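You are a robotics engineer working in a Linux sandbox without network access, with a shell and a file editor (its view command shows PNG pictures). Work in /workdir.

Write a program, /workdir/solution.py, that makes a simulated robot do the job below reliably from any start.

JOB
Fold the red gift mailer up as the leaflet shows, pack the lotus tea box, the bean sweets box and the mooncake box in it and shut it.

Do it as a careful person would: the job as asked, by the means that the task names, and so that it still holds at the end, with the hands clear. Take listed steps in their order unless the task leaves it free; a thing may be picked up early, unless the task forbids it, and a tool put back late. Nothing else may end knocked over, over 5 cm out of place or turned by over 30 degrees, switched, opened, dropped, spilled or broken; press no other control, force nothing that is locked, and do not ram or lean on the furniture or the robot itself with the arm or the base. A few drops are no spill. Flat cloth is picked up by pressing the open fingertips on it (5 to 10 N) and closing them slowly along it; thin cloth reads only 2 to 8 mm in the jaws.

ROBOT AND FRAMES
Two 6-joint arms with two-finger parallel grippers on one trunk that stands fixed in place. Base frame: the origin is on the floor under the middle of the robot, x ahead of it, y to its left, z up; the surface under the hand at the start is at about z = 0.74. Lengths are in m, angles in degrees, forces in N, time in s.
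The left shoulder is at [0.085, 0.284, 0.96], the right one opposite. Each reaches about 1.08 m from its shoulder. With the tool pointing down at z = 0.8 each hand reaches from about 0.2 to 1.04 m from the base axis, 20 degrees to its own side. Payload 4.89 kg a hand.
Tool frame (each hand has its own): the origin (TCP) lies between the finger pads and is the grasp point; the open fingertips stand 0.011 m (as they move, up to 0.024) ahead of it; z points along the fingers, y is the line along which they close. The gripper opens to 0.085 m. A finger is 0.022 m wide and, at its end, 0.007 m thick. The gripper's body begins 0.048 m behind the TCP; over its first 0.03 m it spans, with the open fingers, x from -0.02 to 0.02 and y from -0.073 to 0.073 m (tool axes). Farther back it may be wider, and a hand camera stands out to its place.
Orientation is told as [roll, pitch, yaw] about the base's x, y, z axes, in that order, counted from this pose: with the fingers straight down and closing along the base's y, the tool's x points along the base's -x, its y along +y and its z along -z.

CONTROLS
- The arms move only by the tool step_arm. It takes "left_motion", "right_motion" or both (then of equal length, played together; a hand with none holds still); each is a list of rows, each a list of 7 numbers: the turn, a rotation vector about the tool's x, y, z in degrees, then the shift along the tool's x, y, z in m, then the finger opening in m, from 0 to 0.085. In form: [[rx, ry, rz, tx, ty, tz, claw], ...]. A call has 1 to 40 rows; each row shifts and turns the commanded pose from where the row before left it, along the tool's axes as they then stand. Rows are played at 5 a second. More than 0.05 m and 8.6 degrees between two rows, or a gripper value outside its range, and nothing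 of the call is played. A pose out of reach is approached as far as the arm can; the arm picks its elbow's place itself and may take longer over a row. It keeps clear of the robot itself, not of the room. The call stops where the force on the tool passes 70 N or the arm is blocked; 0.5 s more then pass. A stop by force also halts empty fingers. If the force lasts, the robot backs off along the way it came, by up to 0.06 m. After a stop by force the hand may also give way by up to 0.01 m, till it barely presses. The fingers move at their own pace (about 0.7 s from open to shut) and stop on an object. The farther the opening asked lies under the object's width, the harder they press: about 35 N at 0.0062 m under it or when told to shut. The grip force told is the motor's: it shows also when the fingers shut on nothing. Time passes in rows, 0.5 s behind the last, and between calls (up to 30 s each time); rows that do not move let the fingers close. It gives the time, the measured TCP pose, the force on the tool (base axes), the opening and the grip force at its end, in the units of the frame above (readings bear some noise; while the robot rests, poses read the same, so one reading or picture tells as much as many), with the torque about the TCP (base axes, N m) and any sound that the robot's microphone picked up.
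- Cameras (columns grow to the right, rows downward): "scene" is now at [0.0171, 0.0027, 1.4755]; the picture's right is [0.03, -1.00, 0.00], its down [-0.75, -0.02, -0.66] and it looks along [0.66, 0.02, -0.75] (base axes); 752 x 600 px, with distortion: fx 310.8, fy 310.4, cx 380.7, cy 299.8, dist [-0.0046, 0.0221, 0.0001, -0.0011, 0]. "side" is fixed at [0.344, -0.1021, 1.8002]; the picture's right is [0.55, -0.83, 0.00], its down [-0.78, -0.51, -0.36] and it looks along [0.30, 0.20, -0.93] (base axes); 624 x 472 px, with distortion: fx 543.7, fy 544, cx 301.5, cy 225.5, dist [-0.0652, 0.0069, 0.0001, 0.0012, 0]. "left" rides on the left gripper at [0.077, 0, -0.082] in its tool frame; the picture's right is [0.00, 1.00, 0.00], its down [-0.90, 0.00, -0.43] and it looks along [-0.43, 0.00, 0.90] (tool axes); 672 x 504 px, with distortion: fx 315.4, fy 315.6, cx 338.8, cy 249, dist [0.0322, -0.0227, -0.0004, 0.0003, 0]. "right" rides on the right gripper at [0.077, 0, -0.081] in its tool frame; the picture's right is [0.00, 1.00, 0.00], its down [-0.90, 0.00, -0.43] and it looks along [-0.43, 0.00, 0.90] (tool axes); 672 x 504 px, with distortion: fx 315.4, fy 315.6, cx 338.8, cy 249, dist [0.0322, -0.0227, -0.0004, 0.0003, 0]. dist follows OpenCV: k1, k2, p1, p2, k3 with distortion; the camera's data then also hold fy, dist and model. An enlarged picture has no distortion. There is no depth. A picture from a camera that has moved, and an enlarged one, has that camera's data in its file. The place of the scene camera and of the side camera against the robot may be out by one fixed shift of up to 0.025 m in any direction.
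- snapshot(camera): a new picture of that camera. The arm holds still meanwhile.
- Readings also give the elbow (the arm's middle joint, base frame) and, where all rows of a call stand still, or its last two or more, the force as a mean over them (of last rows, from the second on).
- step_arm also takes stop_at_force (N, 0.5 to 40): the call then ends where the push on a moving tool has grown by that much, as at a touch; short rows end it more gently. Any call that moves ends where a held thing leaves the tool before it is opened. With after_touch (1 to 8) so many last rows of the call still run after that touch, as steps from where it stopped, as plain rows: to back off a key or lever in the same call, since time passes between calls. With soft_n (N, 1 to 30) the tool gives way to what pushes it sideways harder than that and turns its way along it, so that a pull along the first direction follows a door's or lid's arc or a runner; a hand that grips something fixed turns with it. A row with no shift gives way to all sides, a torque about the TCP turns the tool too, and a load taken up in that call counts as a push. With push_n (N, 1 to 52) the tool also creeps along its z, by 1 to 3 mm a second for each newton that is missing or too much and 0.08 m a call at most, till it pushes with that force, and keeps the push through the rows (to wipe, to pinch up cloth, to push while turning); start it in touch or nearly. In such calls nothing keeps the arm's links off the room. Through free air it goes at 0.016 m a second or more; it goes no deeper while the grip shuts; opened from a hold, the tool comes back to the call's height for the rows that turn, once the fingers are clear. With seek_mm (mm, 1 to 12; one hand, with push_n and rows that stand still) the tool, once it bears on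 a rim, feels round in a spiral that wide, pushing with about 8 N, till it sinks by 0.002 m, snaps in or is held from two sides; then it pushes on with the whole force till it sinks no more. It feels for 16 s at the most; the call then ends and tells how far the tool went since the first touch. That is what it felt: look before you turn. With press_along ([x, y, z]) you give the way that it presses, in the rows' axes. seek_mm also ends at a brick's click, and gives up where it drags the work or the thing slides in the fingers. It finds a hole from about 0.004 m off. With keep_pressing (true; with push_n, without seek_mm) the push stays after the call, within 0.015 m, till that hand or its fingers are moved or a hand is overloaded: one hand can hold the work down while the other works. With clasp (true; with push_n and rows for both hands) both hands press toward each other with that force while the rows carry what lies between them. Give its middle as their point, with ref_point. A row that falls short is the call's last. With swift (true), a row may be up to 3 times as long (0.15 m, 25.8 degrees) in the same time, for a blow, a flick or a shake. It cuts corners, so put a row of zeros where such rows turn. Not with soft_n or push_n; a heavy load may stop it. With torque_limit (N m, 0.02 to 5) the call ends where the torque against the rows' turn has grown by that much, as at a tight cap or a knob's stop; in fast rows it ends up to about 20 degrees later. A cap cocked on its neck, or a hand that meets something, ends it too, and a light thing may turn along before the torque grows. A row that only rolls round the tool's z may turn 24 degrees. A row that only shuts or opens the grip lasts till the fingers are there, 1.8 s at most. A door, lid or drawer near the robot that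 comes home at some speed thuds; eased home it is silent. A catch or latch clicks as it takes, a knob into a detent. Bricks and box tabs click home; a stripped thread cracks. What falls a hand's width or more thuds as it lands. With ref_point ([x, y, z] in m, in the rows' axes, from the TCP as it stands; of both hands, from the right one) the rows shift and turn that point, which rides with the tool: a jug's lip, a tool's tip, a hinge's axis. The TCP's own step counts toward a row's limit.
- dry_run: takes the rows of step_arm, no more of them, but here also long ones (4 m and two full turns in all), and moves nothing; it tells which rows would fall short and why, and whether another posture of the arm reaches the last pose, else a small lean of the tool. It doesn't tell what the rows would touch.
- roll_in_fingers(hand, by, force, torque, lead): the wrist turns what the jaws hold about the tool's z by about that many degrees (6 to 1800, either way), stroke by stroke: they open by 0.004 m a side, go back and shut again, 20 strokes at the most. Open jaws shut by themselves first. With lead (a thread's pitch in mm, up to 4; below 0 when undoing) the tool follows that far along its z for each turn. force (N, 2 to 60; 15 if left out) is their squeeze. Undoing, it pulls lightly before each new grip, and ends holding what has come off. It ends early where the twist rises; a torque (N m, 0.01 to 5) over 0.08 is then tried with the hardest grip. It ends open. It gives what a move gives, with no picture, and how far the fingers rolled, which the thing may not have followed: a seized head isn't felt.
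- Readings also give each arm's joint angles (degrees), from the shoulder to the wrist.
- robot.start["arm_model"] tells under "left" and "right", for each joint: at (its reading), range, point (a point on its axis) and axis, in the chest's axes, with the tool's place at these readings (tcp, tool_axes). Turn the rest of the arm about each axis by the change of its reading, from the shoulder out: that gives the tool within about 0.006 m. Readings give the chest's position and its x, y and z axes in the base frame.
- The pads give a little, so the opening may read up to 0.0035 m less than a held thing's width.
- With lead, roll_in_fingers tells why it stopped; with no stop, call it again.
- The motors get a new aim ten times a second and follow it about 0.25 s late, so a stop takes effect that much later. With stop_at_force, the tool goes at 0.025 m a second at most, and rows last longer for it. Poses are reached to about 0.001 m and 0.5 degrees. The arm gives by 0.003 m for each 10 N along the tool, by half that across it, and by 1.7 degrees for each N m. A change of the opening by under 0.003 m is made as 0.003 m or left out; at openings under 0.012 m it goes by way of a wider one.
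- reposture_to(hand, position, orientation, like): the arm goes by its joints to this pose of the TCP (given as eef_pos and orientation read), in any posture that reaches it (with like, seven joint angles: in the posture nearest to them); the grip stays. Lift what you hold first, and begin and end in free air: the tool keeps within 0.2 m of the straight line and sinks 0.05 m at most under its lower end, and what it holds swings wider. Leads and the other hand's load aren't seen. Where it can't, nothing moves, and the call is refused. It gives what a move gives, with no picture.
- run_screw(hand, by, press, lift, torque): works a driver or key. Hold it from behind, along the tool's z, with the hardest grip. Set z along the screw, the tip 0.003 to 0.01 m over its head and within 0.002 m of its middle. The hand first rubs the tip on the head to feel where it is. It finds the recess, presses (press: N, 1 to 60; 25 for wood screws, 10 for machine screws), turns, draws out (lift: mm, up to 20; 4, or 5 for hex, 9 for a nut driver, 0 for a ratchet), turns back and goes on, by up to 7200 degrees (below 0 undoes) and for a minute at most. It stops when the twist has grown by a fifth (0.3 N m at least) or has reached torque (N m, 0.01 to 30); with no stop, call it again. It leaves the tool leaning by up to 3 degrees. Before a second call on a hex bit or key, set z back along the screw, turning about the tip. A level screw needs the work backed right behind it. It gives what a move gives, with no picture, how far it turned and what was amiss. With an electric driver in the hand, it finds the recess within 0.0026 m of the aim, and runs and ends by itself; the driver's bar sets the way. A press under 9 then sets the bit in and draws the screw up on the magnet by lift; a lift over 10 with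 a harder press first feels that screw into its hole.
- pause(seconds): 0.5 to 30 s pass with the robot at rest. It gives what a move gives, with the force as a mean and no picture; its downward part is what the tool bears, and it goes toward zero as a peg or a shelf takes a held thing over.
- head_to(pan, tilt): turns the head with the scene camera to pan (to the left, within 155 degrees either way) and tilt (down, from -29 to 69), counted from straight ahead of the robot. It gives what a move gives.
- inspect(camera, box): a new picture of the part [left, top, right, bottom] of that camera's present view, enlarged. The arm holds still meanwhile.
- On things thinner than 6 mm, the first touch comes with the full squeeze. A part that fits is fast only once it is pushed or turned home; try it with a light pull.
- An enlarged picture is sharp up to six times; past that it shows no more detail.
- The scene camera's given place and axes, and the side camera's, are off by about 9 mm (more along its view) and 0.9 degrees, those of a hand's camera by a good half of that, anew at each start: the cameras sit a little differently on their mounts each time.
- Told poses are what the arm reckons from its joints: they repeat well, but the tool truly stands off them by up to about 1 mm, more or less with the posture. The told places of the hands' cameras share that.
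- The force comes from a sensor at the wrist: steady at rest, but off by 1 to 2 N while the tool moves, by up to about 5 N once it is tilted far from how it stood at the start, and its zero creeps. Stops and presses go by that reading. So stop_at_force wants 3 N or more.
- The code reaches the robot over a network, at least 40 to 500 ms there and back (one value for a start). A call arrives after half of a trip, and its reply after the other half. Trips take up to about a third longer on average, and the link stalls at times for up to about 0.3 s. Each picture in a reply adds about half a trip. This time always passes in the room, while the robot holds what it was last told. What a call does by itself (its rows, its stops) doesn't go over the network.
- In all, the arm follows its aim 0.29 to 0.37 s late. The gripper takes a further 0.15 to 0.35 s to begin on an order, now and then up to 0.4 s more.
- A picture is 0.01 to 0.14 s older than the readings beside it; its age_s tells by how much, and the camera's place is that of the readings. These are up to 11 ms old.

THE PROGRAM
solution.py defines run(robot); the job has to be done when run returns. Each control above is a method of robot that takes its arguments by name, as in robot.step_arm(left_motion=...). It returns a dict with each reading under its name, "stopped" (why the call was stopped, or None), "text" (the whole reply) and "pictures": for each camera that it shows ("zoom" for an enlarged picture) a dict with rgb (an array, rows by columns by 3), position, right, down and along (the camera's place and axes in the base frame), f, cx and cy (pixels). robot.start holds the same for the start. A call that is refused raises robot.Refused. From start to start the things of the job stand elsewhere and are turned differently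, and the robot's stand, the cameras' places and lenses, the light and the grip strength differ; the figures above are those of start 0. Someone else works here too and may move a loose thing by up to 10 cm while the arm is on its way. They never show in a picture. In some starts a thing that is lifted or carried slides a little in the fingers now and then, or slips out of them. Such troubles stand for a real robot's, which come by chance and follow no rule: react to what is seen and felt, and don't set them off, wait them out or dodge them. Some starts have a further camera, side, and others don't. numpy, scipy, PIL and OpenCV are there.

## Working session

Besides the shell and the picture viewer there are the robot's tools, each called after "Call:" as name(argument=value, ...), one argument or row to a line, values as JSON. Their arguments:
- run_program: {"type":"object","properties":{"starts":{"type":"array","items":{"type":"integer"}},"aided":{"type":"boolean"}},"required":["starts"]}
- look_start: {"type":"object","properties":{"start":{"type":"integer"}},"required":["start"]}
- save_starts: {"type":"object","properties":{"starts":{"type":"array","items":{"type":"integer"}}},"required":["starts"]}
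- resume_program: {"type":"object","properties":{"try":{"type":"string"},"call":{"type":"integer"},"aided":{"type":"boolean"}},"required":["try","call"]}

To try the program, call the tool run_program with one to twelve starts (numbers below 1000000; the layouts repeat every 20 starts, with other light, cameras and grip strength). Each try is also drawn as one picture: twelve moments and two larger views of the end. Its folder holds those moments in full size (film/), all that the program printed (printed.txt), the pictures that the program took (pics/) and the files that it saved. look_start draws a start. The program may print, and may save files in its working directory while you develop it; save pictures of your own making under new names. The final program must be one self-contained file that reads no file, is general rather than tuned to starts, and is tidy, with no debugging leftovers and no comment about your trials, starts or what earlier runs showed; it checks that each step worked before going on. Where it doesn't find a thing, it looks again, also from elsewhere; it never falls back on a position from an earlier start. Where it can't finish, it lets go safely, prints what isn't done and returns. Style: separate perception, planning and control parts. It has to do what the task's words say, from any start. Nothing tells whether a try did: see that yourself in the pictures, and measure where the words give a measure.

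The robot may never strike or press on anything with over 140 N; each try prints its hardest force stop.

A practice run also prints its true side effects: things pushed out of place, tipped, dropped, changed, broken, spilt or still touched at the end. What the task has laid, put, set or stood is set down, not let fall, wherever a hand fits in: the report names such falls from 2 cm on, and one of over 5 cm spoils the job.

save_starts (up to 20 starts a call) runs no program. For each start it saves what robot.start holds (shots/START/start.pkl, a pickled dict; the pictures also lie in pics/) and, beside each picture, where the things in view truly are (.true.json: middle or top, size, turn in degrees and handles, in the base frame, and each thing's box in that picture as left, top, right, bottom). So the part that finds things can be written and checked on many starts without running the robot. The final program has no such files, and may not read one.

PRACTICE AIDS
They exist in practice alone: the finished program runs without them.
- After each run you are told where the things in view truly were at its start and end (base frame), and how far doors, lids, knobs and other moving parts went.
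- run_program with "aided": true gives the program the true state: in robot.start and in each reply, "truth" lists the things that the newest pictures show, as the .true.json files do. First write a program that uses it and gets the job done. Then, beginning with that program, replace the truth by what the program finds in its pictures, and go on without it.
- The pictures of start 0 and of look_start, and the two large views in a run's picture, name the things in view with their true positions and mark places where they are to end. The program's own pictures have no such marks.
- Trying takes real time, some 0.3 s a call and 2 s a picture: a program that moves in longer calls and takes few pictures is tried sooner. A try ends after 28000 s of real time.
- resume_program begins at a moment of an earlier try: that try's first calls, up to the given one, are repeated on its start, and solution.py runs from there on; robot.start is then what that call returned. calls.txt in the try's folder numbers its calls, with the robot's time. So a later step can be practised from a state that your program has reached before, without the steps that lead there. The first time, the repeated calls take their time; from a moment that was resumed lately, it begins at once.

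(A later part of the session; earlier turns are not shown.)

Call:
run_program(
  starts=[112,113,114,115,116,117,118,119,120,121,122,123],
)

```text
start 112: the program ran to its end; ended at 642 s after 353 calls; force stops 0; side effects: none; picture: runs/038_start112/film.png
truly, at the start (base frame, m): red gift mailer middle [0.658, -0.091, 0.741], turned -73.0 degrees; lotus tea box middle [0.686, -0.438, 0.75], turned -148.0 degrees; red gift mailer inside top [0.662, -0.09, 0.743], turned -73.0 degrees; bean sweets box middle [0.82, 0.186, 0.749], turned -111.0 degrees; mooncake box middle [0.626, 0.294, 0.751], turned -142.0 degrees; red gift mailer right inner wall middle [0.715, -0.276, 0.741], turned to 0.0 degrees (shut 90.0, open 0.0); red gift mailer right wall top middle [0.705, -0.244, 0.741], turned to 0.0 degrees (shut 90.0, open 0.0); red gift mailer right front ear middle [0.609, -0.226, 0.741], turned to -0.0 degrees (shut 90.0, open 0.0); red gift mailer right outer wall middle [0.695, -0.21, 0.741], turned to -0.0 degrees (shut 90.0, open 0.0); red gift mailer left inner wall middle [0.6, 0.094, 0.741], turned to 0.0 degrees (shut 90.0, open 0.0); red gift mailer left wall top middle [0.61, 0.062, 0.741], turned to 0.0 degrees (shut 90.0, open 0.0); red gift mailer right back ear middle [0.775, -0.175, 0.741], turned to 0.0 degrees (shut 90.0, open 0.0); red gift mailer left outer wall middle [0.621, 0.028, 0.741], turned to -0.0 degrees (shut 90.0, open 0.0); red gift mailer front wall middle [0.574, -0.117, 0.741], turned to 0.0 degrees (shut 90.0, open 0.0); red gift mailer left back ear middle [0.706, 0.045, 0.741], turned to 0.0 degrees (shut 90.0, open 0.0); red gift mailer left front ear middle [0.541, -0.007, 0.741], turned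 to -0.0 degrees (shut 90.0, open 0.0)
truly, at the end (base frame, m): red gift mailer middle [0.575, -0.004, 0.741], turned -91.0 degrees; lotus tea box middle [0.577, -0.054, 0.753], turned -92.0 degrees; red gift mailer inside top [0.579, -0.004, 0.743], turned -91.0 degrees; bean sweets box middle [0.58, 0.046, 0.752], turned -90.0 degrees; red gift mailer right wall top middle [0.573, -0.094, 0.805], turned to 84.8 degrees (shut 90.0, open 0.0); red gift mailer left wall top middle [0.577, 0.087, 0.805], turned to 82.2 degrees (shut 90.0, open 0.0); red gift mailer left front ear middle [0.545, 0.087, 0.772], turned to 89.5 degrees (shut 90.0, open 0.0); red gift mailer right front ear middle [0.541, -0.093, 0.772], turned to 89.5 degrees (shut 90.0, open 0.0); red gift mailer right outer wall middle [0.573, -0.097, 0.773], turned to 89.6 degrees (shut 90.0, open 0.0); red gift mailer left outer wall middle [0.577, 0.09, 0.773], turned to 89.6 degrees (shut 90.0, open 0.0); red gift mailer right lid wing middle [0.574, -0.086, 0.779], turned to 89.5 degrees (shut 90.0, open 0.0); red gift mailer left lid wing middle [0.578, 0.079, 0.779], turned to 89.2 degrees (shut 90.0, open 0.0); red gift mailer right inner wall middle [0.573, -0.09, 0.774], turned to 94.5 degrees (shut 90.0, open 0.0); red gift mailer left inner wall middle [0.577, 0.083, 0.774], turned to 97.0 degrees (shut 90.0, open 0.0); red gift mailer right back ear middle [0.604, -0.094, 0.771], turned to 89.5 degrees (shut 90.0, open 0.0); red gift mailer left back ear middle [0.608, 0.086, 0.771], turned to 89.5 degrees (shut 90.0, open 0.0)
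truly, parts that move: red gift mailer right inner wall turns from 90 (shut) to 0 (open) degrees: 0 at the start, 0 to 107.9 on the way, 94.5 at the end; red gift mailer right wall top turns from 90 (shut) to 0 (open) degrees: 0 at the start, 0 to 99.2 on the way, 84.8 at the end; red gift mailer right front ear turns from 90 (shut) to 0 (open) degrees: -0 at the start, -3.8 to 150.7 on the way, 89.5 at the end; red gift mailer right outer wall turns from 90 (shut) to 0 (open) degrees: -0 at the start, -0 to 90.4 on the way, 89.6 at the end; red gift mailer left inner wall turns from 90 (shut) to 0 (open) degrees: 0 at the start, 0 to 99.9 on the way, 97 at the end; red gift mailer left wall top turns from 90 (shut) to 0 (open) degrees: 0 at the start, 0 to 99.3 on the way, 82.2 at the end; red gift mailer right back ear turns from 90 (shut) to 0 (open) degrees: 0 at the start, -1.2 to 138.7 on the way, 89.5 at the end; red gift mailer left outer wall turns from 90 (shut) to 0 (open) degrees: -0 at the start, -0.1 to 90.4 on the way, 89.6 at the end
The mailer is folded, packed and shut.

start 113: the program ran to its end; ended at 684 s after 355 calls; force stops 0; side effects: none; picture: runs/038_start113/film.png
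truly, at the start (base frame, m): red gift mailer middle [0.569, -0.084, 0.741], turned -55.0 degrees; lotus tea box middle [0.563, -0.375, 0.75], turned 67.0 degrees; red gift mailer inside top [0.573, -0.082, 0.743], turned -55.0 degrees; bean sweets box middle [0.635, 0.251, 0.749], turned -69.0 degrees; mooncake box middle [0.49, 0.248, 0.751], turned 4.0 degrees; red gift mailer right front ear middle [0.565, -0.228, 0.741], turned to -0.0 degrees (shut 90.0, open 0.0); red gift mailer front wall middle [0.498, -0.135, 0.741], turned to 0.0 degrees (shut 90.0, open 0.0); red gift mailer right outer wall middle [0.641, -0.187, 0.741], turned to -0.0 degrees (shut 90.0, open 0.0); red gift mailer right wall top middle [0.661, -0.215, 0.741], turned to 0.0 degrees (shut 90.0, open 0.0); red gift mailer right inner wall middle [0.681, -0.243, 0.741], turned to 0.0 degrees (shut 90.0, open 0.0); red gift mailer left front ear middle [0.432, -0.04, 0.741], turned to -0.0 degrees (shut 90.0, open 0.0); red gift mailer right back ear middle [0.706, -0.129, 0.741], turned to 0.0 degrees (shut 90.0, open 0.0); red gift mailer back wall middle [0.641, -0.034, 0.741], turned to -0.0 degrees (shut 90.0, open 0.0); red gift mailer left outer wall middle [0.497, 0.018, 0.741], turned to -0.0 degrees (shut 90.0, open 0.0); red gift mailer left wall top middle [0.477, 0.046, 0.741], turned to 0.0 degrees (shut 90.0, open 0.0); red gift mailer left lid wing middle [0.652, 0.102, 0.741], turned to 0.0 degrees (shut 90.0, open 0.0)
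truly, at the end (base frame, m): red gift mailer middle [0.589, -0.003, 0.741], turned -89.0 degrees; lotus tea box middle [0.594, -0.052, 0.753], turned 91.0 degrees; red gift mailer inside top [0.593, -0.003, 0.743], turned -89.0 degrees; bean sweets box middle [0.591, 0.048, 0.752], turned -87.0 degrees; mooncake box middle [0.592, -0.001, 0.754], turned 1.0 degrees; red gift mailer left wall top middle [0.587, 0.088, 0.805], turned to 83.6 degrees (shut 90.0, open 0.0); red gift mailer right wall top middle [0.591, -0.093, 0.805], turned to 82.3 degrees (shut 90.0, open 0.0); red gift mailer left front ear middle [0.555, 0.087, 0.772], turned to 89.5 degrees (shut 90.0, open 0.0); red gift mailer right front ear middle [0.559, -0.093, 0.772], turned to 89.5 degrees (shut 90.0, open 0.0); red gift mailer left outer wall middle [0.587, 0.091, 0.773], turned to 89.6 degrees (shut 90.0, open 0.0); red gift mailer left lid wing middle [0.588, 0.08, 0.779], turned to 89.4 degrees (shut 90.0, open 0.0); red gift mailer left inner wall middle [0.587, 0.084, 0.774], turned to 95.7 degrees (shut 90.0, open 0.0); red gift mailer right outer wall middle [0.591, -0.096, 0.773], turned to 89.6 degrees (shut 90.0, open 0.0); red gift mailer right lid wing middle [0.592, -0.085, 0.779], turned to 89.2 degrees (shut 90.0, open 0.0); red gift mailer right inner wall middle [0.591, -0.089, 0.774], turned to 96.9 degrees (shut 90.0, open 0.0); red gift mailer left back ear middle [0.618, 0.088, 0.771], turned to 89.5 degrees (shut 90.0, open 0.0)
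truly, parts that move: red gift mailer right front ear turns from 90 (shut) to 0 (open) degrees: -0 at the start, -5.8 to 147.5 on the way, 89.5 at the end; red gift mailer front wall turns from 90 (shut) to 0 (open) degrees: 0 at the start, -4.1 to 137.7 on the way, 89.4 at the end; red gift mailer right outer wall turns from 90 (shut) to 0 (open) degrees: -0 at the start, -0 to 90.4 on the way, 89.6 at the end; red gift mailer right wall top turns from 90 (shut) to 0 (open) degrees: 0 at the start, 0 to 98.8 on the way, 82.3 at the end; red gift mailer right inner wall turns from 90 (shut) to 0 (open) degrees: 0 at the start, 0 to 109.4 on the way, 96.9 at the end; red gift mailer left front ear turns from 90 (shut) to 0 (open) degrees: -0 at the start, -5.8 to 147.7 on the way, 89.5 at the end; red gift mailer right back ear turns from 90 (shut) to 0 (open) degrees: 0 at the start, -1.2 to 142.9 on the way, 89.5 at the end; red gift mailer back wall turns from 90 (shut) to 0 (open) degrees: -0 at the start, -0 to 91.2 on the way, 91 at the end
The mailer is folded, packed and shut.

start 114: the program ran to its end; ended at 754 s after 349 calls; force stops 0; side effects: none; picture: runs/038_start114/film.png
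truly, at the start (base frame, m): red gift mailer middle [0.574, -0.089, 0.741], turned -63.0 degrees; lotus tea box middle [0.578, -0.427, 0.75], turned -126.0 degrees; red gift mailer inside top [0.578, -0.087, 0.743], turned -63.0 degrees; bean sweets box middle [0.584, 0.165, 0.749], turned -10.0 degrees; mooncake box middle [0.581, 0.36, 0.751], turned -95.0 degrees; red gift mailer left lid wing middle [0.681, 0.085, 0.741], turned to 0.0 degrees (shut 90.0, open 0.0); red gift mailer left back ear middle [0.598, 0.053, 0.741], turned to 0.0 degrees (shut 90.0, open 0.0); red gift mailer tuck flap middle [0.802, 0.03, 0.741], turned to -0.0 degrees (shut 90.0, open 0.0); red gift mailer lid middle [0.729, -0.008, 0.741], turned to -0.0 degrees (shut 90.0, open 0.0); red gift mailer right inner wall middle [0.663, -0.261, 0.741], turned to 0.0 degrees (shut 90.0, open 0.0); red gift mailer right wall top middle [0.648, -0.231, 0.741], turned to 0.0 degrees (shut 90.0, open 0.0); red gift mailer right outer wall middle [0.632, -0.2, 0.741], turned to -0.0 degrees (shut 90.0, open 0.0); red gift mailer right front ear middle [0.55, -0.231, 0.741], turned to -0.0 degrees (shut 90.0, open 0.0); red gift mailer left inner wall middle [0.484, 0.083, 0.741], turned to 0.0 degrees (shut 90.0, open 0.0); red gift mailer left wall top middle [0.5, 0.053, 0.741], turned to 0.0 degrees (shut 90.0, open 0.0); red gift mailer back wall middle [0.652, -0.048, 0.741], turned to -0.0 degrees (shut 90.0, open 0.0)
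truly, at the end (base frame, m): red gift mailer middle [0.59, -0.004, 0.741], turned -90.0 degrees; lotus tea box middle [0.592, -0.053, 0.753], turned -92.0 degrees; red gift mailer inside top [0.594, -0.004, 0.743], turned -90.0 degrees; bean sweets box middle [0.593, 0.046, 0.752], turned 91.0 degrees; mooncake box middle [0.594, -0.003, 0.754], turned -90.0 degrees; red gift mailer right wall top middle [0.59, -0.094, 0.805], turned to 84.2 degrees (shut 90.0, open 0.0); red gift mailer left wall top middle [0.591, 0.087, 0.805], turned to 82.1 degrees (shut 90.0, open 0.0); red gift mailer left front ear middle [0.559, 0.087, 0.772], turned to 89.5 degrees (shut 90.0, open 0.0); red gift mailer right front ear middle [0.558, -0.094, 0.772], turned to 89.5 degrees (shut 90.0, open 0.0); red gift mailer right outer wall middle [0.59, -0.097, 0.773], turned to 89.6 degrees (shut 90.0, open 0.0); red gift mailer left outer wall middle [0.591, 0.09, 0.773], turned to 89.6 degrees (shut 90.0, open 0.0); red gift mailer left lid wing middle [0.592, 0.078, 0.779], turned to 89.9 degrees (shut 90.0, open 0.0); red gift mailer right lid wing middle [0.591, -0.085, 0.779], turned to 90.9 degrees (shut 90.0, open 0.0); red gift mailer right inner wall middle [0.59, -0.09, 0.774], turned to 95.1 degrees (shut 90.0, open 0.0); red gift mailer left inner wall middle [0.591, 0.083, 0.774], turned to 97.2 degrees (shut 90.0, open 0.0); red gift mailer right back ear middle [0.621, -0.094, 0.771], turned to 89.5 degrees (shut 90.0, open 0.0)
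truly, parts that move: red gift mailer left lid wing turns from 90 (shut) to 0 (open) degrees: 0 at the start, 0 to 154.2 on the way, 89.9 at the end; red gift mailer left back ear turns from 90 (shut) to 0 (open) degrees: 0 at the start, -3.1 to 142.9 on the way, 89.5 at the end; red gift mailer tuck flap turns from 90 (shut) to 0 (open) degrees: -0 at the start, -0 to 116.4 on the way, 88.1 at the end; red gift mailer lid turns from 90 (shut) to 0 (open) degrees: -0 at the start, -2.2 to 91.5 on the way, 91.5 at the end; red gift mailer right inner wall turns from 90 (shut) to 0 (open) degrees: 0 at the start, 0 to 109.2 on the way, 95.1 at the end; red gift mailer right wall top turns from 90 (shut) to 0 (open) degrees: 0 at the start, 0 to 99.2 on the way, 84.2 at the end; red gift mailer right outer wall turns from 90 (shut) to 0 (open) degrees: -0 at the start, -0 to 90.4 on the way, 89.6 at the end; red gift mailer right front ear turns from 90 (shut) to 0 (open) degrees: -0 at the start, -6.7 to 143.2 on the way, 89.5 at the end
The mailer is folded, packed and shut.

start 115: the program ran to its end; ended at 757 s after 408 calls; force stops 0; side effects: none; picture: runs/038_start115/film.png
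truly, at the start (base frame, m): red gift mailer middle [0.702, -0.042, 0.741], turned 100.0 degrees; lotus tea box middle [0.464, -0.282, 0.75], turned -117.0 degrees; red gift mailer inside top [0.698, -0.042, 0.743], turned 100.0 degrees; bean sweets box middle [0.724, 0.348, 0.749], turned -156.0 degrees; mooncake box middle [0.445, 0.34, 0.751], turned 159.0 degrees; red gift mailer left back ear middle [0.637, -0.17, 0.741], turned to 0.0 degrees (shut 90.0, open 0.0); red gift mailer left lid wing middle [0.549, -0.177, 0.741], turned to 0.0 degrees (shut 90.0, open 0.0); red gift mailer left wall top middle [0.73, -0.199, 0.741], turned to 0.0 degrees (shut 90.0, open 0.0); red gift mailer left inner wall middle [0.736, -0.233, 0.741], turned to 0.0 degrees (shut 90.0, open 0.0); red gift mailer left outer wall middle [0.724, -0.165, 0.741], turned to -0.0 degrees (shut 90.0, open 0.0); red gift mailer back wall middle [0.615, -0.058, 0.741], turned to -0.0 degrees (shut 90.0, open 0.0); red gift mailer lid middle [0.53, -0.073, 0.741], turned to -0.0 degrees (shut 90.0, open 0.0); red gift mailer right inner wall middle [0.667, 0.149, 0.741], turned to 0.0 degrees (shut 90.0, open 0.0); red gift mailer tuck flap middle [0.449, -0.088, 0.741], turned to -0.0 degrees (shut 90.0, open 0.0); red gift mailer left front ear middle [0.808, -0.139, 0.741], turned to -0.0 degrees (shut 90.0, open 0.0); red gift mailer right wall top middle [0.673, 0.115, 0.741], turned to 0.0 degrees (shut 90.0, open 0.0)
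truly, at the end (base frame, m): red gift mailer middle [0.582, 0.0, 0.741], turned -88.0 degrees; lotus tea box middle [0.586, -0.048, 0.753], turned -89.0 degrees; red gift mailer inside top [0.586, 0.0, 0.743], turned -88.0 degrees; bean sweets box middle [0.585, 0.051, 0.752], turned -88.0 degrees; mooncake box middle [0.586, 0.003, 0.754], turned -178.0 degrees; red gift mailer left wall top middle [0.58, 0.09, 0.805], turned to 83.9 degrees (shut 90.0, open 0.0); red gift mailer right wall top middle [0.585, -0.09, 0.805], turned to 84.9 degrees (shut 90.0, open 0.0); red gift mailer right front ear middle [0.553, -0.091, 0.772], turned to 89.5 degrees (shut 90.0, open 0.0); red gift mailer left front ear middle [0.548, 0.089, 0.772], turned to 89.5 degrees (shut 90.0, open 0.0); red gift mailer left outer wall middle [0.58, 0.093, 0.773], turned to 89.6 degrees (shut 90.0, open 0.0); red gift mailer left lid wing middle [0.581, 0.082, 0.779], turned to 89.6 degrees (shut 90.0, open 0.0); red gift mailer right outer wall middle [0.585, -0.094, 0.773], turned to 89.6 degrees (shut 90.0, open 0.0); red gift mailer right lid wing middle [0.586, -0.082, 0.779], turned to 89.5 degrees (shut 90.0, open 0.0); red gift mailer left inner wall middle [0.58, 0.086, 0.774], turned to 95.4 degrees (shut 90.0, open 0.0); red gift mailer right inner wall middle [0.585, -0.087, 0.774], turned to 94.4 degrees (shut 90.0, open 0.0); red gift mailer left back ear middle [0.611, 0.091, 0.771], turned to 89.5 degrees (shut 90.0, open 0.0)
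truly, parts that move: red gift mailer left back ear turns from 90 (shut) to 0 (open) degrees: 0 at the start, -3 to 144.8 on the way, 89.5 at the end; red gift mailer left lid wing turns from 90 (shut) to 0 (open) degrees: 0 at the start, 0 to 154 on the way, 89.6 at the end; red gift mailer left wall top turns from 90 (shut) to 0 (open) degrees: 0 at the start, 0 to 99.4 on the way, 83.9 at the end; red gift mailer left inner wall turns from 90 (shut) to 0 (open) degrees: 0 at the start, 0 to 109.1 on the way, 95.4 at the end; red gift mailer left outer wall turns from 90 (shut) to 0 (open) degrees: -0 at the start, -0 to 90.4 on the way, 89.6 at the end; red gift mailer back wall turns from 90 (shut) to 0 (open) degrees: -0 at the start, -0 to 91.2 on the way, 91 at the end; red gift mailer lid turns from 90 (shut) to 0 (open) degrees: -0 at the start, -2.3 to 91.4 on the way, 91.4 at the end; red gift mailer right inner wall turns from 90 (shut) to 0 (open) degrees: 0 at the start, 0 to 109.4 on the way, 94.4 at the end
The mailer is folded, packed and shut.

start 116: the program ran to its end; ended at 765 s after 375 calls; force stops 0; side effects: none; picture: runs/038_start116/film.png
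truly, at the start (base frame, m): red gift mailer middle [0.59, 0.0, 0.741], turned -51.0 degrees; lotus tea box middle [0.588, -0.321, 0.75], turned 54.0 degrees; red gift mailer inside top [0.593, 0.002, 0.743], turned -51.0 degrees; bean sweets box middle [0.598, 0.266, 0.749], turned -168.0 degrees; mooncake box middle [0.47, 0.311, 0.751], turned -141.0 degrees; red gift mailer right front ear middle [0.595, -0.144, 0.741], turned to -0.0 degrees (shut 90.0, open 0.0); red gift mailer front wall middle [0.522, -0.055, 0.741], turned to 0.0 degrees (shut 90.0, open 0.0); red gift mailer right outer wall middle [0.668, -0.098, 0.741], turned to -0.0 degrees (shut 90.0, open 0.0); red gift mailer right wall top middle [0.69, -0.125, 0.741], turned to 0.0 degrees (shut 90.0, open 0.0); red gift mailer left lid wing middle [0.66, 0.191, 0.741], turned to 0.0 degrees (shut 90.0, open 0.0); red gift mailer right inner wall middle [0.712, -0.151, 0.741], turned to 0.0 degrees (shut 90.0, open 0.0); red gift mailer left back ear middle [0.585, 0.143, 0.741], turned to 0.0 degrees (shut 90.0, open 0.0); red gift mailer left front ear middle [0.45, 0.035, 0.741], turned to -0.0 degrees (shut 90.0, open 0.0); red gift mailer right back ear middle [0.729, -0.035, 0.741], turned to 0.0 degrees (shut 90.0, open 0.0); red gift mailer left inner wall middle [0.468, 0.151, 0.741], turned to 0.0 degrees (shut 90.0, open 0.0); red gift mailer left wall top middle [0.489, 0.124, 0.741], turned to 0.0 degrees (shut 90.0, open 0.0)
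truly, at the end (base frame, m): red gift mailer middle [0.584, -0.001, 0.741], turned -93.0 degrees; lotus tea box middle [0.585, -0.05, 0.753], turned 86.0 degrees; red gift mailer inside top [0.588, -0.001, 0.743], turned -93.0 degrees; bean sweets box middle [0.591, 0.049, 0.752], turned -92.0 degrees; mooncake box middle [0.588, 0.0, 0.754], turned -93.0 degrees; red gift mailer right wall top middle [0.579, -0.091, 0.805], turned to 81.8 degrees (shut 90.0, open 0.0); red gift mailer left wall top middle [0.588, 0.089, 0.805], turned to 81.5 degrees (shut 90.0, open 0.0); red gift mailer left front ear middle [0.557, 0.09, 0.772], turned to 89.5 degrees (shut 90.0, open 0.0); red gift mailer right front ear middle [0.548, -0.09, 0.772], turned to 89.5 degrees (shut 90.0, open 0.0); red gift mailer right outer wall middle [0.579, -0.095, 0.773], turned to 89.6 degrees (shut 90.0, open 0.0); red gift mailer right lid wing middle [0.581, -0.084, 0.779], turned to 89.1 degrees (shut 90.0, open 0.0); red gift mailer right inner wall middle [0.579, -0.088, 0.774], turned to 97.5 degrees (shut 90.0, open 0.0); red gift mailer left outer wall middle [0.589, 0.092, 0.773], turned to 89.6 degrees (shut 90.0, open 0.0); red gift mailer left lid wing middle [0.589, 0.08, 0.779], turned to 90.4 degrees (shut 90.0, open 0.0); red gift mailer left inner wall middle [0.588, 0.085, 0.775], turned to 97.7 degrees (shut 90.0, open 0.0); red gift mailer right back ear middle [0.61, -0.093, 0.771], turned to 89.5 degrees (shut 90.0, open 0.0)
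truly, parts that move: red gift mailer right front ear turns from 90 (shut) to 0 (open) degrees: -0 at the start, -4.6 to 145 on the way, 89.5 at the end; red gift mailer front wall turns from 90 (shut) to 0 (open) degrees: 0 at the start, -4 to 137 on the way, 89.4 at the end; red gift mailer right outer wall turns from 90 (shut) to 0 (open) degrees: -0 at the start, -0 to 90.4 on the way, 89.6 at the end; red gift mailer right wall top turns from 90 (shut) to 0 (open) degrees: 0 at the start, 0 to 99 on the way, 81.8 at the end; red gift mailer left lid wing turns from 90 (shut) to 0 (open) degrees: 0 at the start, 0 to 155.2 on the way, 90.4 at the end; red gift mailer right inner wall turns from 90 (shut) to 0 (open) degrees: 0 at the start, 0 to 107.6 on the way, 97.5 at the end; red gift mailer left back ear turns from 90 (shut) to 0 (open) degrees: 0 at the start, -3.2 to 142 on the way, 89.5 at the end; red gift mailer left front ear turns from 90 (shut) to 0 (open) degrees: -0 at the start, -4.6 to 150 on the way, 89.5 at the end
The mailer is folded, packed and shut.

start 117: the program ran to its end; ended at 695 s after 353 calls; force stops 0; side effects: none; picture: runs/038_start117/film.png
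truly, at the start (base frame, m): red gift mailer middle [0.665, 0.188, 0.741], turned -124.0 degrees; lotus tea box middle [0.826, -0.344, 0.75], turned -17.0 degrees; red gift mailer inside top [0.668, 0.186, 0.743], turned -124.0 degrees; bean sweets box middle [0.883, 0.422, 0.749], turned 4.0 degrees; mooncake box middle [0.906, 0.323, 0.751], turned 142.0 degrees; red gift mailer left front ear middle [0.657, 0.332, 0.741], turned to -0.0 degrees (shut 90.0, open 0.0); red gift mailer front wall middle [0.592, 0.237, 0.741], turned to 0.0 degrees (shut 90.0, open 0.0); red gift mailer left outer wall middle [0.735, 0.292, 0.741], turned to -0.0 degrees (shut 90.0, open 0.0); red gift mailer left wall top middle [0.754, 0.321, 0.741], turned to 0.0 degrees (shut 90.0, open 0.0); red gift mailer right front ear middle [0.529, 0.141, 0.741], turned to -0.0 degrees (shut 90.0, open 0.0); red gift mailer left inner wall middle [0.773, 0.349, 0.741], turned to 0.0 degrees (shut 90.0, open 0.0); red gift mailer right outer wall middle [0.595, 0.085, 0.741], turned to -0.0 degrees (shut 90.0, open 0.0); red gift mailer left back ear middle [0.801, 0.235, 0.741], turned to 0.0 degrees (shut 90.0, open 0.0); red gift mailer back wall middle [0.738, 0.139, 0.741], turned to -0.0 degrees (shut 90.0, open 0.0); red gift mailer right inner wall middle [0.556, 0.027, 0.741], turned to 0.0 degrees (shut 90.0, open 0.0); red gift mailer right wall top middle [0.575, 0.056, 0.741], turned to 0.0 degrees (shut 90.0, open 0.0)
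truly, at the end (base frame, m): red gift mailer middle [0.603, 0.001, 0.741], turned -89.0 degrees; lotus tea box middle [0.607, -0.048, 0.753], turned -90.0 degrees; red gift mailer inside top [0.607, 0.001, 0.743], turned -89.0 degrees; bean sweets box middle [0.604, 0.051, 0.752], turned 92.0 degrees; mooncake box middle [0.605, 0.003, 0.754], turned -179.0 degrees; red gift mailer right wall top middle [0.604, -0.089, 0.805], turned to 82.7 degrees (shut 90.0, open 0.0); red gift mailer left wall top middle [0.602, 0.091, 0.805], turned to 81.2 degrees (shut 90.0, open 0.0); red gift mailer right front ear middle [0.572, -0.09, 0.772], turned to 89.5 degrees (shut 90.0, open 0.0); red gift mailer left front ear middle [0.57, 0.091, 0.772], turned to 89.5 degrees (shut 90.0, open 0.0); red gift mailer right outer wall middle [0.604, -0.093, 0.773], turned to 89.6 degrees (shut 90.0, open 0.0); red gift mailer left outer wall middle [0.601, 0.094, 0.773], turned to 89.6 degrees (shut 90.0, open 0.0); red gift mailer right lid wing middle [0.605, -0.081, 0.779], turned to 90.5 degrees (shut 90.0, open 0.0); red gift mailer left lid wing middle [0.603, 0.083, 0.779], turned to 89.3 degrees (shut 90.0, open 0.0); red gift mailer right inner wall middle [0.604, -0.085, 0.774], turned to 96.6 degrees (shut 90.0, open 0.0); red gift mailer left inner wall middle [0.602, 0.087, 0.775], turned to 98.1 degrees (shut 90.0, open 0.0); red gift mailer left back ear middle [0.632, 0.092, 0.771], turned to 89.5 degrees (shut 90.0, open 0.0)
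truly, parts that move: red gift mailer left front ear turns from 90 (shut) to 0 (open) degrees: -0 at the start, -4.3 to 150.5 on the way, 89.5 at the end; red gift mailer front wall turns from 90 (shut) to 0 (open) degrees: 0 at the start, -3.9 to 136.9 on the way, 89.4 at the end; red gift mailer left outer wall turns from 90 (shut) to 0 (open) degrees: -0 at the start, -0 to 90.4 on the way, 89.6 at the end; red gift mailer left wall top turns from 90 (shut) to 0 (open) degrees: 0 at the start, 0 to 99.4 on the way, 81.2 at the end; red gift mailer right front ear turns from 90 (shut) to 0 (open) degrees: -0 at the start, -4.3 to 150.9 on the way, 89.5 at the end; red gift mailer left inner wall turns from 90 (shut) to 0 (open) degrees: 0 at the start, 0 to 108.1 on the way, 98.1 at the end; red gift mailer right outer wall turns from 90 (shut) to 0 (open) degrees: -0 at the start, -0 to 90.4 on the way, 89.6 at the end; red gift mailer left back ear turns from 90 (shut) to 0 (open) degrees: 0 at the start, -3.1 to 141.8 on the way, 89.5 at the end
The bean sweets box slipped out of the fingers.
The mailer is folded, packed and shut.

start 118: the program ran to its end; ended at 837 s after 365 calls; force stops 0; side effects: none; picture: runs/038_start118/film.png
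truly, at the start (base frame, m): red gift mailer middle [0.619, -0.025, 0.741], turned -83.0 degrees; lotus tea box middle [0.548, -0.388, 0.75], turned -63.0 degrees; red gift mailer inside top [0.623, -0.025, 0.743], turned -83.0 degrees; bean sweets box middle [0.614, 0.307, 0.749], turned -77.0 degrees; mooncake box middle [0.768, 0.234, 0.751], turned -139.0 degrees; red gift mailer right front ear middle [0.547, -0.149, 0.741], turned to -0.0 degrees (shut 90.0, open 0.0); red gift mailer right outer wall middle [0.634, -0.149, 0.741], turned to -0.0 degrees (shut 90.0, open 0.0); red gift mailer right wall top middle [0.638, -0.184, 0.741], turned to 0.0 degrees (shut 90.0, open 0.0); red gift mailer front wall middle [0.532, -0.035, 0.741], turned to 0.0 degrees (shut 90.0, open 0.0); red gift mailer right inner wall middle [0.642, -0.218, 0.741], turned to 0.0 degrees (shut 90.0, open 0.0); red gift mailer right back ear middle [0.719, -0.129, 0.741], turned to 0.0 degrees (shut 90.0, open 0.0); red gift mailer back wall middle [0.707, -0.015, 0.741], turned to -0.0 degrees (shut 90.0, open 0.0); red gift mailer left front ear middle [0.52, 0.079, 0.741], turned to -0.0 degrees (shut 90.0, open 0.0); red gift mailer left inner wall middle [0.597, 0.168, 0.741], turned to 0.0 degrees (shut 90.0, open 0.0); red gift mailer left outer wall middle [0.605, 0.099, 0.741], turned to -0.0 degrees (shut 90.0, open 0.0); red gift mailer left wall top middle [0.601, 0.134, 0.741], turned to 0.0 degrees (shut 90.0, open 0.0)
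truly, at the end (base frame, m): red gift mailer middle [0.587, -0.001, 0.741], turned -89.0 degrees; lotus tea box middle [0.59, -0.05, 0.753], turned -90.0 degrees; red gift mailer inside top [0.591, -0.001, 0.743], turned -89.0 degrees; bean sweets box middle [0.589, 0.051, 0.752], turned -88.0 degrees; mooncake box middle [0.59, 0.002, 0.754], turned -89.0 degrees; red gift mailer left wall top middle [0.585, 0.089, 0.805], turned to 82.5 degrees (shut 90.0, open 0.0); red gift mailer right wall top middle [0.589, -0.092, 0.805], turned to 83.5 degrees (shut 90.0, open 0.0); red gift mailer right front ear middle [0.557, -0.092, 0.772], turned to 89.5 degrees (shut 90.0, open 0.0); red gift mailer left front ear middle [0.553, 0.088, 0.772], turned to 89.5 degrees (shut 90.0, open 0.0); red gift mailer left outer wall middle [0.585, 0.092, 0.773], turned to 89.6 degrees (shut 90.0, open 0.0); red gift mailer right outer wall middle [0.589, -0.095, 0.773], turned to 89.6 degrees (shut 90.0, open 0.0); red gift mailer right lid wing middle [0.59, -0.084, 0.779], turned to 89.3 degrees (shut 90.0, open 0.0); red gift mailer left lid wing middle [0.587, 0.08, 0.779], turned to 92.1 degrees (shut 90.0, open 0.0); red gift mailer left inner wall middle [0.585, 0.085, 0.774], turned to 96.8 degrees (shut 90.0, open 0.0); red gift mailer right inner wall middle [0.589, -0.088, 0.774], turned to 95.8 degrees (shut 90.0, open 0.0); red gift mailer left back ear middle [0.616, 0.089, 0.771], turned to 89.5 degrees (shut 90.0, open 0.0)
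truly, parts that move: red gift mailer right front ear turns from 90 (shut) to 0 (open) degrees: -0 at the start, -4.2 to 148.4 on the way, 89.5 at the end; red gift mailer right outer wall turns from 90 (shut) to 0 (open) degrees: -0 at the start, -0 to 90.4 on the way, 89.6 at the end; red gift mailer right wall top turns from 90 (shut) to 0 (open) degrees: 0 at the start, 0 to 99.2 on the way, 83.5 at the end; red gift mailer front wall turns from 90 (shut) to 0 (open) degrees: 0 at the start, -4 to 136.8 on the way, 89.4 at the end; red gift mailer right inner wall turns from 90 (shut) to 0 (open) degrees: 0 at the start, 0 to 110.9 on the way, 95.8 at the end; red gift mailer right back ear turns from 90 (shut) to 0 (open) degrees: 0 at the start, -1.2 to 144.2 on the way, 89.5 at the end; red gift mailer back wall turns from 90 (shut) to 0 (open) degrees: -0 at the start, -0 to 91.2 on the way, 91 at the end; red gift mailer left front ear turns from 90 (shut) to 0 (open) degrees: -0 at the start, -4.2 to 149.6 on the way, 89.5 at the end
The mailer is folded, packed and shut.

start 119: the program ran to its end; ended at 768 s after 427 calls; force stops 0; side effects: none; picture: runs/038_start119/film.png
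truly, at the start (base frame, m): red gift mailer middle [0.808, 0.047, 0.741], turned 73.0 degrees; lotus tea box middle [0.656, -0.356, 0.75], turned -36.0 degrees; red gift mailer inside top [0.804, 0.048, 0.743], turned 73.0 degrees; bean sweets box middle [0.692, 0.514, 0.749], turned -92.0 degrees; mooncake box middle [0.757, 0.387, 0.751], turned -66.0 degrees; red gift mailer left inner wall middle [0.75, -0.138, 0.741], turned to 0.0 degrees (shut 90.0, open 0.0); red gift mailer left wall top middle [0.76, -0.105, 0.741], turned to 0.0 degrees (shut 90.0, open 0.0); red gift mailer left back ear middle [0.691, -0.037, 0.741], turned to 0.0 degrees (shut 90.0, open 0.0); red gift mailer left outer wall middle [0.77, -0.072, 0.741], turned to -0.0 degrees (shut 90.0, open 0.0); red gift mailer right lid wing middle [0.672, 0.2, 0.741], turned to 0.0 degrees (shut 90.0, open 0.0); red gift mailer left lid wing middle [0.609, -0.001, 0.741], turned to 0.0 degrees (shut 90.0, open 0.0); red gift mailer tuck flap middle [0.562, 0.124, 0.741], turned to -0.0 degrees (shut 90.0, open 0.0); red gift mailer left front ear middle [0.856, -0.088, 0.741], turned to -0.0 degrees (shut 90.0, open 0.0); red gift mailer lid middle [0.641, 0.099, 0.741], turned to -0.0 degrees (shut 90.0, open 0.0); red gift mailer right back ear middle [0.759, 0.183, 0.741], turned to 0.0 degrees (shut 90.0, open 0.0); red gift mailer back wall middle [0.724, 0.074, 0.741], turned to -0.0 degrees (shut 90.0, open 0.0)
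truly, at the end (base frame, m): red gift mailer middle [0.578, -0.002, 0.741], turned -90.0 degrees; lotus tea box middle [0.582, -0.049, 0.753], turned -91.0 degrees; red gift mailer inside top [0.582, -0.002, 0.743], turned -90.0 degrees; bean sweets box middle [0.581, 0.05, 0.752], turned -89.0 degrees; mooncake box middle [0.58, 0.002, 0.754], turned -90.0 degrees; red gift mailer right wall top middle [0.578, -0.092, 0.805], turned to 83.5 degrees (shut 90.0, open 0.0); red gift mailer left wall top middle [0.577, 0.088, 0.805], turned to 80.9 degrees (shut 90.0, open 0.0); red gift mailer right front ear middle [0.546, -0.092, 0.772], turned to 89.5 degrees (shut 90.0, open 0.0); red gift mailer left front ear middle [0.546, 0.088, 0.772], turned to 89.5 degrees (shut 90.0, open 0.0); red gift mailer right outer wall middle [0.578, -0.095, 0.773], turned to 89.6 degrees (shut 90.0, open 0.0); red gift mailer right lid wing middle [0.579, -0.084, 0.779], turned to 89.1 degrees (shut 90.0, open 0.0); red gift mailer left outer wall middle [0.577, 0.092, 0.773], turned to 89.6 degrees (shut 90.0, open 0.0); red gift mailer right inner wall middle [0.578, -0.088, 0.774], turned to 95.8 degrees (shut 90.0, open 0.0); red gift mailer left lid wing middle [0.579, 0.081, 0.779], turned to 89.1 degrees (shut 90.0, open 0.0); red gift mailer left inner wall middle [0.577, 0.085, 0.775], turned to 98.4 degrees (shut 90.0, open 0.0); red gift mailer right back ear middle [0.609, -0.092, 0.771], turned to 89.5 degrees (shut 90.0, open 0.0)
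truly, parts that move: red gift mailer left inner wall turns from 90 (shut) to 0 (open) degrees: 0 at the start, 0 to 108.5 on the way, 98.4 at the end; red gift mailer left wall top turns from 90 (shut) to 0 (open) degrees: 0 at the start, 0 to 99 on the way, 80.9 at the end; red gift mailer left back ear turns from 90 (shut) to 0 (open) degrees: 0 at the start, -3.2 to 143.4 on the way, 89.5 at the end; red gift mailer left outer wall turns from 90 (shut) to 0 (open) degrees: -0 at the start, -0 to 90.4 on the way, 89.6 at the end; red gift mailer right lid wing turns from 90 (shut) to 0 (open) degrees: 0 at the start, 0 to 154.1 on the way, 89.1 at the end; red gift mailer left lid wing turns from 90 (shut) to 0 (open) degrees: 0 at the start, 0 to 152.8 on the way, 89.1 at the end; red gift mailer tuck flap turns from 90 (shut) to 0 (open) degrees: -0 at the start, -0 to 115.2 on the way, 88.1 at the end; red gift mailer left front ear turns from 90 (shut) to 0 (open) degrees: -0 at the start, -2.1 to 148.5 on the way, 89.5 at the end
The bean sweets box slipped out of the fingers.
The mooncake box slipped out of the fingers.
The mailer is folded, packed and shut.

start 120: the program ran to its end; ended at 717 s after 369 calls; force stops 0; side effects: none; picture: runs/038_start120/film.png
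truly, at the start (base frame, m): red gift mailer middle [0.658, -0.042, 0.741], turned -13.0 degrees; lotus tea box middle [0.617, -0.332, 0.75], turned 144.0 degrees; red gift mailer inside top [0.659, -0.038, 0.743], turned -13.0 degrees; bean sweets box middle [0.698, 0.323, 0.749], turned 160.0 degrees; mooncake box middle [0.701, 0.418, 0.751], turned -164.0 degrees; red gift mailer tuck flap middle [0.718, 0.208, 0.741], turned to -0.0 degrees (shut 90.0, open 0.0); red gift mailer left front ear middle [0.526, -0.1, 0.741], turned to -0.0 degrees (shut 90.0, open 0.0); red gift mailer front wall middle [0.638, -0.128, 0.741], turned to 0.0 degrees (shut 90.0, open 0.0); red gift mailer left lid wing middle [0.596, 0.152, 0.741], turned to 0.0 degrees (shut 90.0, open 0.0); red gift mailer lid middle [0.699, 0.127, 0.741], turned to -0.0 degrees (shut 90.0, open 0.0); red gift mailer left outer wall middle [0.536, -0.013, 0.741], turned to -0.0 degrees (shut 90.0, open 0.0); red gift mailer left wall top middle [0.503, -0.005, 0.741], turned to -0.0 degrees (shut 90.0, open 0.0); red gift mailer left inner wall middle [0.469, 0.003, 0.741], turned to -0.0 degrees (shut 90.0, open 0.0); red gift mailer right lid wing middle [0.801, 0.103, 0.741], turned to 0.0 degrees (shut 90.0, open 0.0); red gift mailer right front ear middle [0.75, -0.153, 0.741], turned to -0.0 degrees (shut 90.0, open 0.0); red gift mailer back wall middle [0.679, 0.043, 0.741], turned to -0.0 degrees (shut 90.0, open 0.0)
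truly, at the end (base frame, m): red gift mailer middle [0.582, -0.043, 0.741], turned -87.0 degrees; lotus tea box middle [0.574, -0.102, 0.753], turned 93.0 degrees; red gift mailer inside top [0.586, -0.043, 0.743], turned -87.0 degrees; bean sweets box middle [0.568, -0.004, 0.752], turned 93.0 degrees; mooncake box middle [0.573, -0.052, 0.754], turned -174.0 degrees; red gift mailer right wall top middle [0.587, -0.133, 0.805], turned to 82.8 degrees (shut 90.0, open 0.0); red gift mailer right front ear middle [0.555, -0.135, 0.772], turned to 89.5 degrees (shut 90.0, open 0.0); red gift mailer right lid wing middle [0.588, -0.125, 0.779], turned to 89.1 degrees (shut 90.0, open 0.0); red gift mailer right outer wall middle [0.587, -0.137, 0.773], turned to 89.6 degrees (shut 90.0, open 0.0); red gift mailer right inner wall middle [0.587, -0.129, 0.774], turned to 96.5 degrees (shut 90.0, open 0.0); red gift mailer left wall top middle [0.578, 0.047, 0.805], turned to 83.4 degrees (shut 90.0, open 0.0); red gift mailer right back ear middle [0.618, -0.132, 0.771], turned to 89.5 degrees (shut 90.0, open 0.0); red gift mailer lid middle [0.583, -0.043, 0.802], turned to 91.5 degrees (shut 90.0, open 0.0); red gift mailer left front ear middle [0.546, 0.045, 0.772], turned to 89.5 degrees (shut 90.0, open 0.0); red gift mailer left outer wall middle [0.578, 0.05, 0.773], turned to 89.6 degrees (shut 90.0, open 0.0); red gift mailer front wall middle [0.526, -0.046, 0.773], turned to 89.3 degrees (shut 90.0, open 0.0)
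truly, parts that move: red gift mailer tuck flap turns from 90 (shut) to 0 (open) degrees: -0 at the start, -0 to 113.9 on the way, 88.1 at the end; red gift mailer left front ear turns from 90 (shut) to 0 (open) degrees: -0 at the start, -5.8 to 149.8 on the way, 89.5 at the end; red gift mailer front wall turns from 90 (shut) to 0 (open) degrees: 0 at the start, -4.3 to 137.7 on the way, 89.3 at the end; red gift mailer left lid wing turns from 90 (shut) to 0 (open) degrees: 0 at the start, 0 to 155.1 on the way, 89.1 at the end; red gift mailer lid turns from 90 (shut) to 0 (open) degrees: -0 at the start, -1.9 to 91.5 on the way, 91.5 at the end; red gift mailer left outer wall turns from 90 (shut) to 0 (open) degrees: -0 at the start, -0.2 to 90.4 on the way, 89.6 at the end; red gift mailer left wall top turns from 90 (shut) to 0 (open) degrees: -0 at the start, -0 to 99.4 on the way, 83.4 at the end; red gift mailer left inner wall turns from 90 (shut) to 0 (open) degrees: -0 at the start, -0 to 108.4 on the way, 95.9 at the end
The mailer is folded, packed and shut.

start 121: the program ran to its end; ended at 691 s after 375 calls; force stops 0; side effects: none; picture: runs/038_start121/film.png
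truly, at the start (base frame, m): red gift mailer middle [0.471, -0.033, 0.741], turned -67.0 degrees; lotus tea box middle [0.718, -0.232, 0.75], turned -153.0 degrees; red gift mailer inside top [0.474, -0.032, 0.743], turned -67.0 degrees; bean sweets box middle [0.497, 0.312, 0.749], turned 143.0 degrees; mooncake box middle [0.651, 0.267, 0.751], turned 137.0 degrees; red gift mailer right back ear middle [0.595, -0.106, 0.741], turned to 0.0 degrees (shut 90.0, open 0.0); red gift mailer right lid wing middle [0.673, -0.063, 0.741], turned to 0.0 degrees (shut 90.0, open 0.0); red gift mailer right inner wall middle [0.546, -0.212, 0.741], turned to 0.0 degrees (shut 90.0, open 0.0); red gift mailer right wall top middle [0.532, -0.181, 0.741], turned to 0.0 degrees (shut 90.0, open 0.0); red gift mailer right outer wall middle [0.519, -0.149, 0.741], turned to -0.0 degrees (shut 90.0, open 0.0); red gift mailer back wall middle [0.552, 0.001, 0.741], turned to -0.0 degrees (shut 90.0, open 0.0); red gift mailer lid middle [0.632, 0.034, 0.741], turned to -0.0 degrees (shut 90.0, open 0.0); red gift mailer tuck flap middle [0.708, 0.066, 0.741], turned to -0.0 degrees (shut 90.0, open 0.0); red gift mailer right front ear middle [0.435, -0.173, 0.741], turned to -0.0 degrees (shut 90.0, open 0.0); red gift mailer left lid wing middle [0.591, 0.131, 0.741], turned to 0.0 degrees (shut 90.0, open 0.0); red gift mailer front wall middle [0.39, -0.067, 0.741], turned to 0.0 degrees (shut 90.0, open 0.0)
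truly, at the end (base frame, m): red gift mailer middle [0.591, -0.008, 0.741], turned -95.0 degrees; lotus tea box middle [0.59, -0.056, 0.753], turned -97.0 degrees; red gift mailer inside top [0.595, -0.009, 0.743], turned -95.0 degrees; bean sweets box middle [0.597, 0.043, 0.752], turned 86.0 degrees; mooncake box middle [0.594, -0.005, 0.754], turned 172.0 degrees; red gift mailer right wall top middle [0.583, -0.098, 0.805], turned to 83.8 degrees (shut 90.0, open 0.0); red gift mailer left wall top middle [0.599, 0.081, 0.805], turned to 81.4 degrees (shut 90.0, open 0.0); red gift mailer left front ear middle [0.567, 0.084, 0.772], turned to 89.5 degrees (shut 90.0, open 0.0); red gift mailer right front ear middle [0.551, -0.095, 0.772], turned to 89.5 degrees (shut 90.0, open 0.0); red gift mailer right outer wall middle [0.582, -0.101, 0.773], turned to 89.6 degrees (shut 90.0, open 0.0); red gift mailer right lid wing middle [0.585, -0.09, 0.779], turned to 90.6 degrees (shut 90.0, open 0.0); red gift mailer right inner wall middle [0.583, -0.094, 0.774], turned to 95.5 degrees (shut 90.0, open 0.0); red gift mailer left outer wall middle [0.599, 0.085, 0.773], turned to 89.6 degrees (shut 90.0, open 0.0); red gift mailer left lid wing middle [0.599, 0.073, 0.779], turned to 90.3 degrees (shut 90.0, open 0.0); red gift mailer left inner wall middle [0.598, 0.078, 0.775], turned to 97.8 degrees (shut 90.0, open 0.0); red gift mailer right back ear middle [0.613, -0.101, 0.771], turned to 89.5 degrees (shut 90.0, open 0.0)
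truly, parts that move: red gift mailer right back ear turns from 90 (shut) to 0 (open) degrees: 0 at the start, -1.2 to 140.8 on the way, 89.5 at the end; red gift mailer right lid wing turns from 90 (shut) to 0 (open) degrees: 0 at the start, 0 to 156.1 on the way, 90.6 at the end; red gift mailer right inner wall turns from 90 (shut) to 0 (open) degrees: 0 at the start, 0 to 108 on the way, 95.5 at the end; red gift mailer right wall top turns from 90 (shut) to 0 (open) degrees: 0 at the start, 0 to 99.4 on the way, 83.8 at the end; red gift mailer right outer wall turns from 90 (shut) to 0 (open) degrees: -0 at the start, -0 to 90.4 on the way, 89.6 at the end; red gift mailer back wall turns from 90 (shut) to 0 (open) degrees: -0 at the start, -0 to 91.2 on the way, 90.9 at the end; red gift mailer lid turns from 90 (shut) to 0 (open) degrees: -0 at the start, -1.7 to 91.5 on the way, 91.5 at the end; red gift mailer tuck flap turns from 90 (shut) to 0 (open) degrees: -0 at the start, -0 to 115.8 on the way, 88.1 at the end
The mailer is folded, packed and shut.

start 122: the program ran to its end; ended at 860 s after 422 calls; force stops 0; side effects: none; picture: runs/038_start122/film.png
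truly, at the start (base frame, m): red gift mailer middle [0.616, -0.014, 0.741], turned 84.0 degrees; lotus tea box middle [0.826, -0.178, 0.75], turned 124.0 degrees; red gift mailer inside top [0.612, -0.013, 0.743], turned 84.0 degrees; bean sweets box middle [0.734, 0.243, 0.749], turned -141.0 degrees; mooncake box middle [0.527, 0.276, 0.751], turned 87.0 degrees; red gift mailer left wall top middle [0.6, -0.173, 0.741], turned to 0.0 degrees (shut 90.0, open 0.0); red gift mailer left inner wall middle [0.597, -0.207, 0.741], turned to 0.0 degrees (shut 90.0, open 0.0); red gift mailer left outer wall middle [0.604, -0.138, 0.741], turned to -0.0 degrees (shut 90.0, open 0.0); red gift mailer left front ear middle [0.691, -0.137, 0.741], turned to -0.0 degrees (shut 90.0, open 0.0); red gift mailer right inner wall middle [0.636, 0.18, 0.741], turned to 0.0 degrees (shut 90.0, open 0.0); red gift mailer left back ear middle [0.519, -0.119, 0.741], turned to 0.0 degrees (shut 90.0, open 0.0); red gift mailer front wall middle [0.704, -0.022, 0.741], turned to 0.0 degrees (shut 90.0, open 0.0); red gift mailer right wall top middle [0.632, 0.145, 0.741], turned to 0.0 degrees (shut 90.0, open 0.0); red gift mailer back wall middle [0.529, -0.005, 0.741], turned to -0.0 degrees (shut 90.0, open 0.0); red gift mailer left lid wing middle [0.432, -0.101, 0.741], turned to 0.0 degrees (shut 90.0, open 0.0); red gift mailer right outer wall middle [0.629, 0.111, 0.741], turned to -0.0 degrees (shut 90.0, open 0.0)
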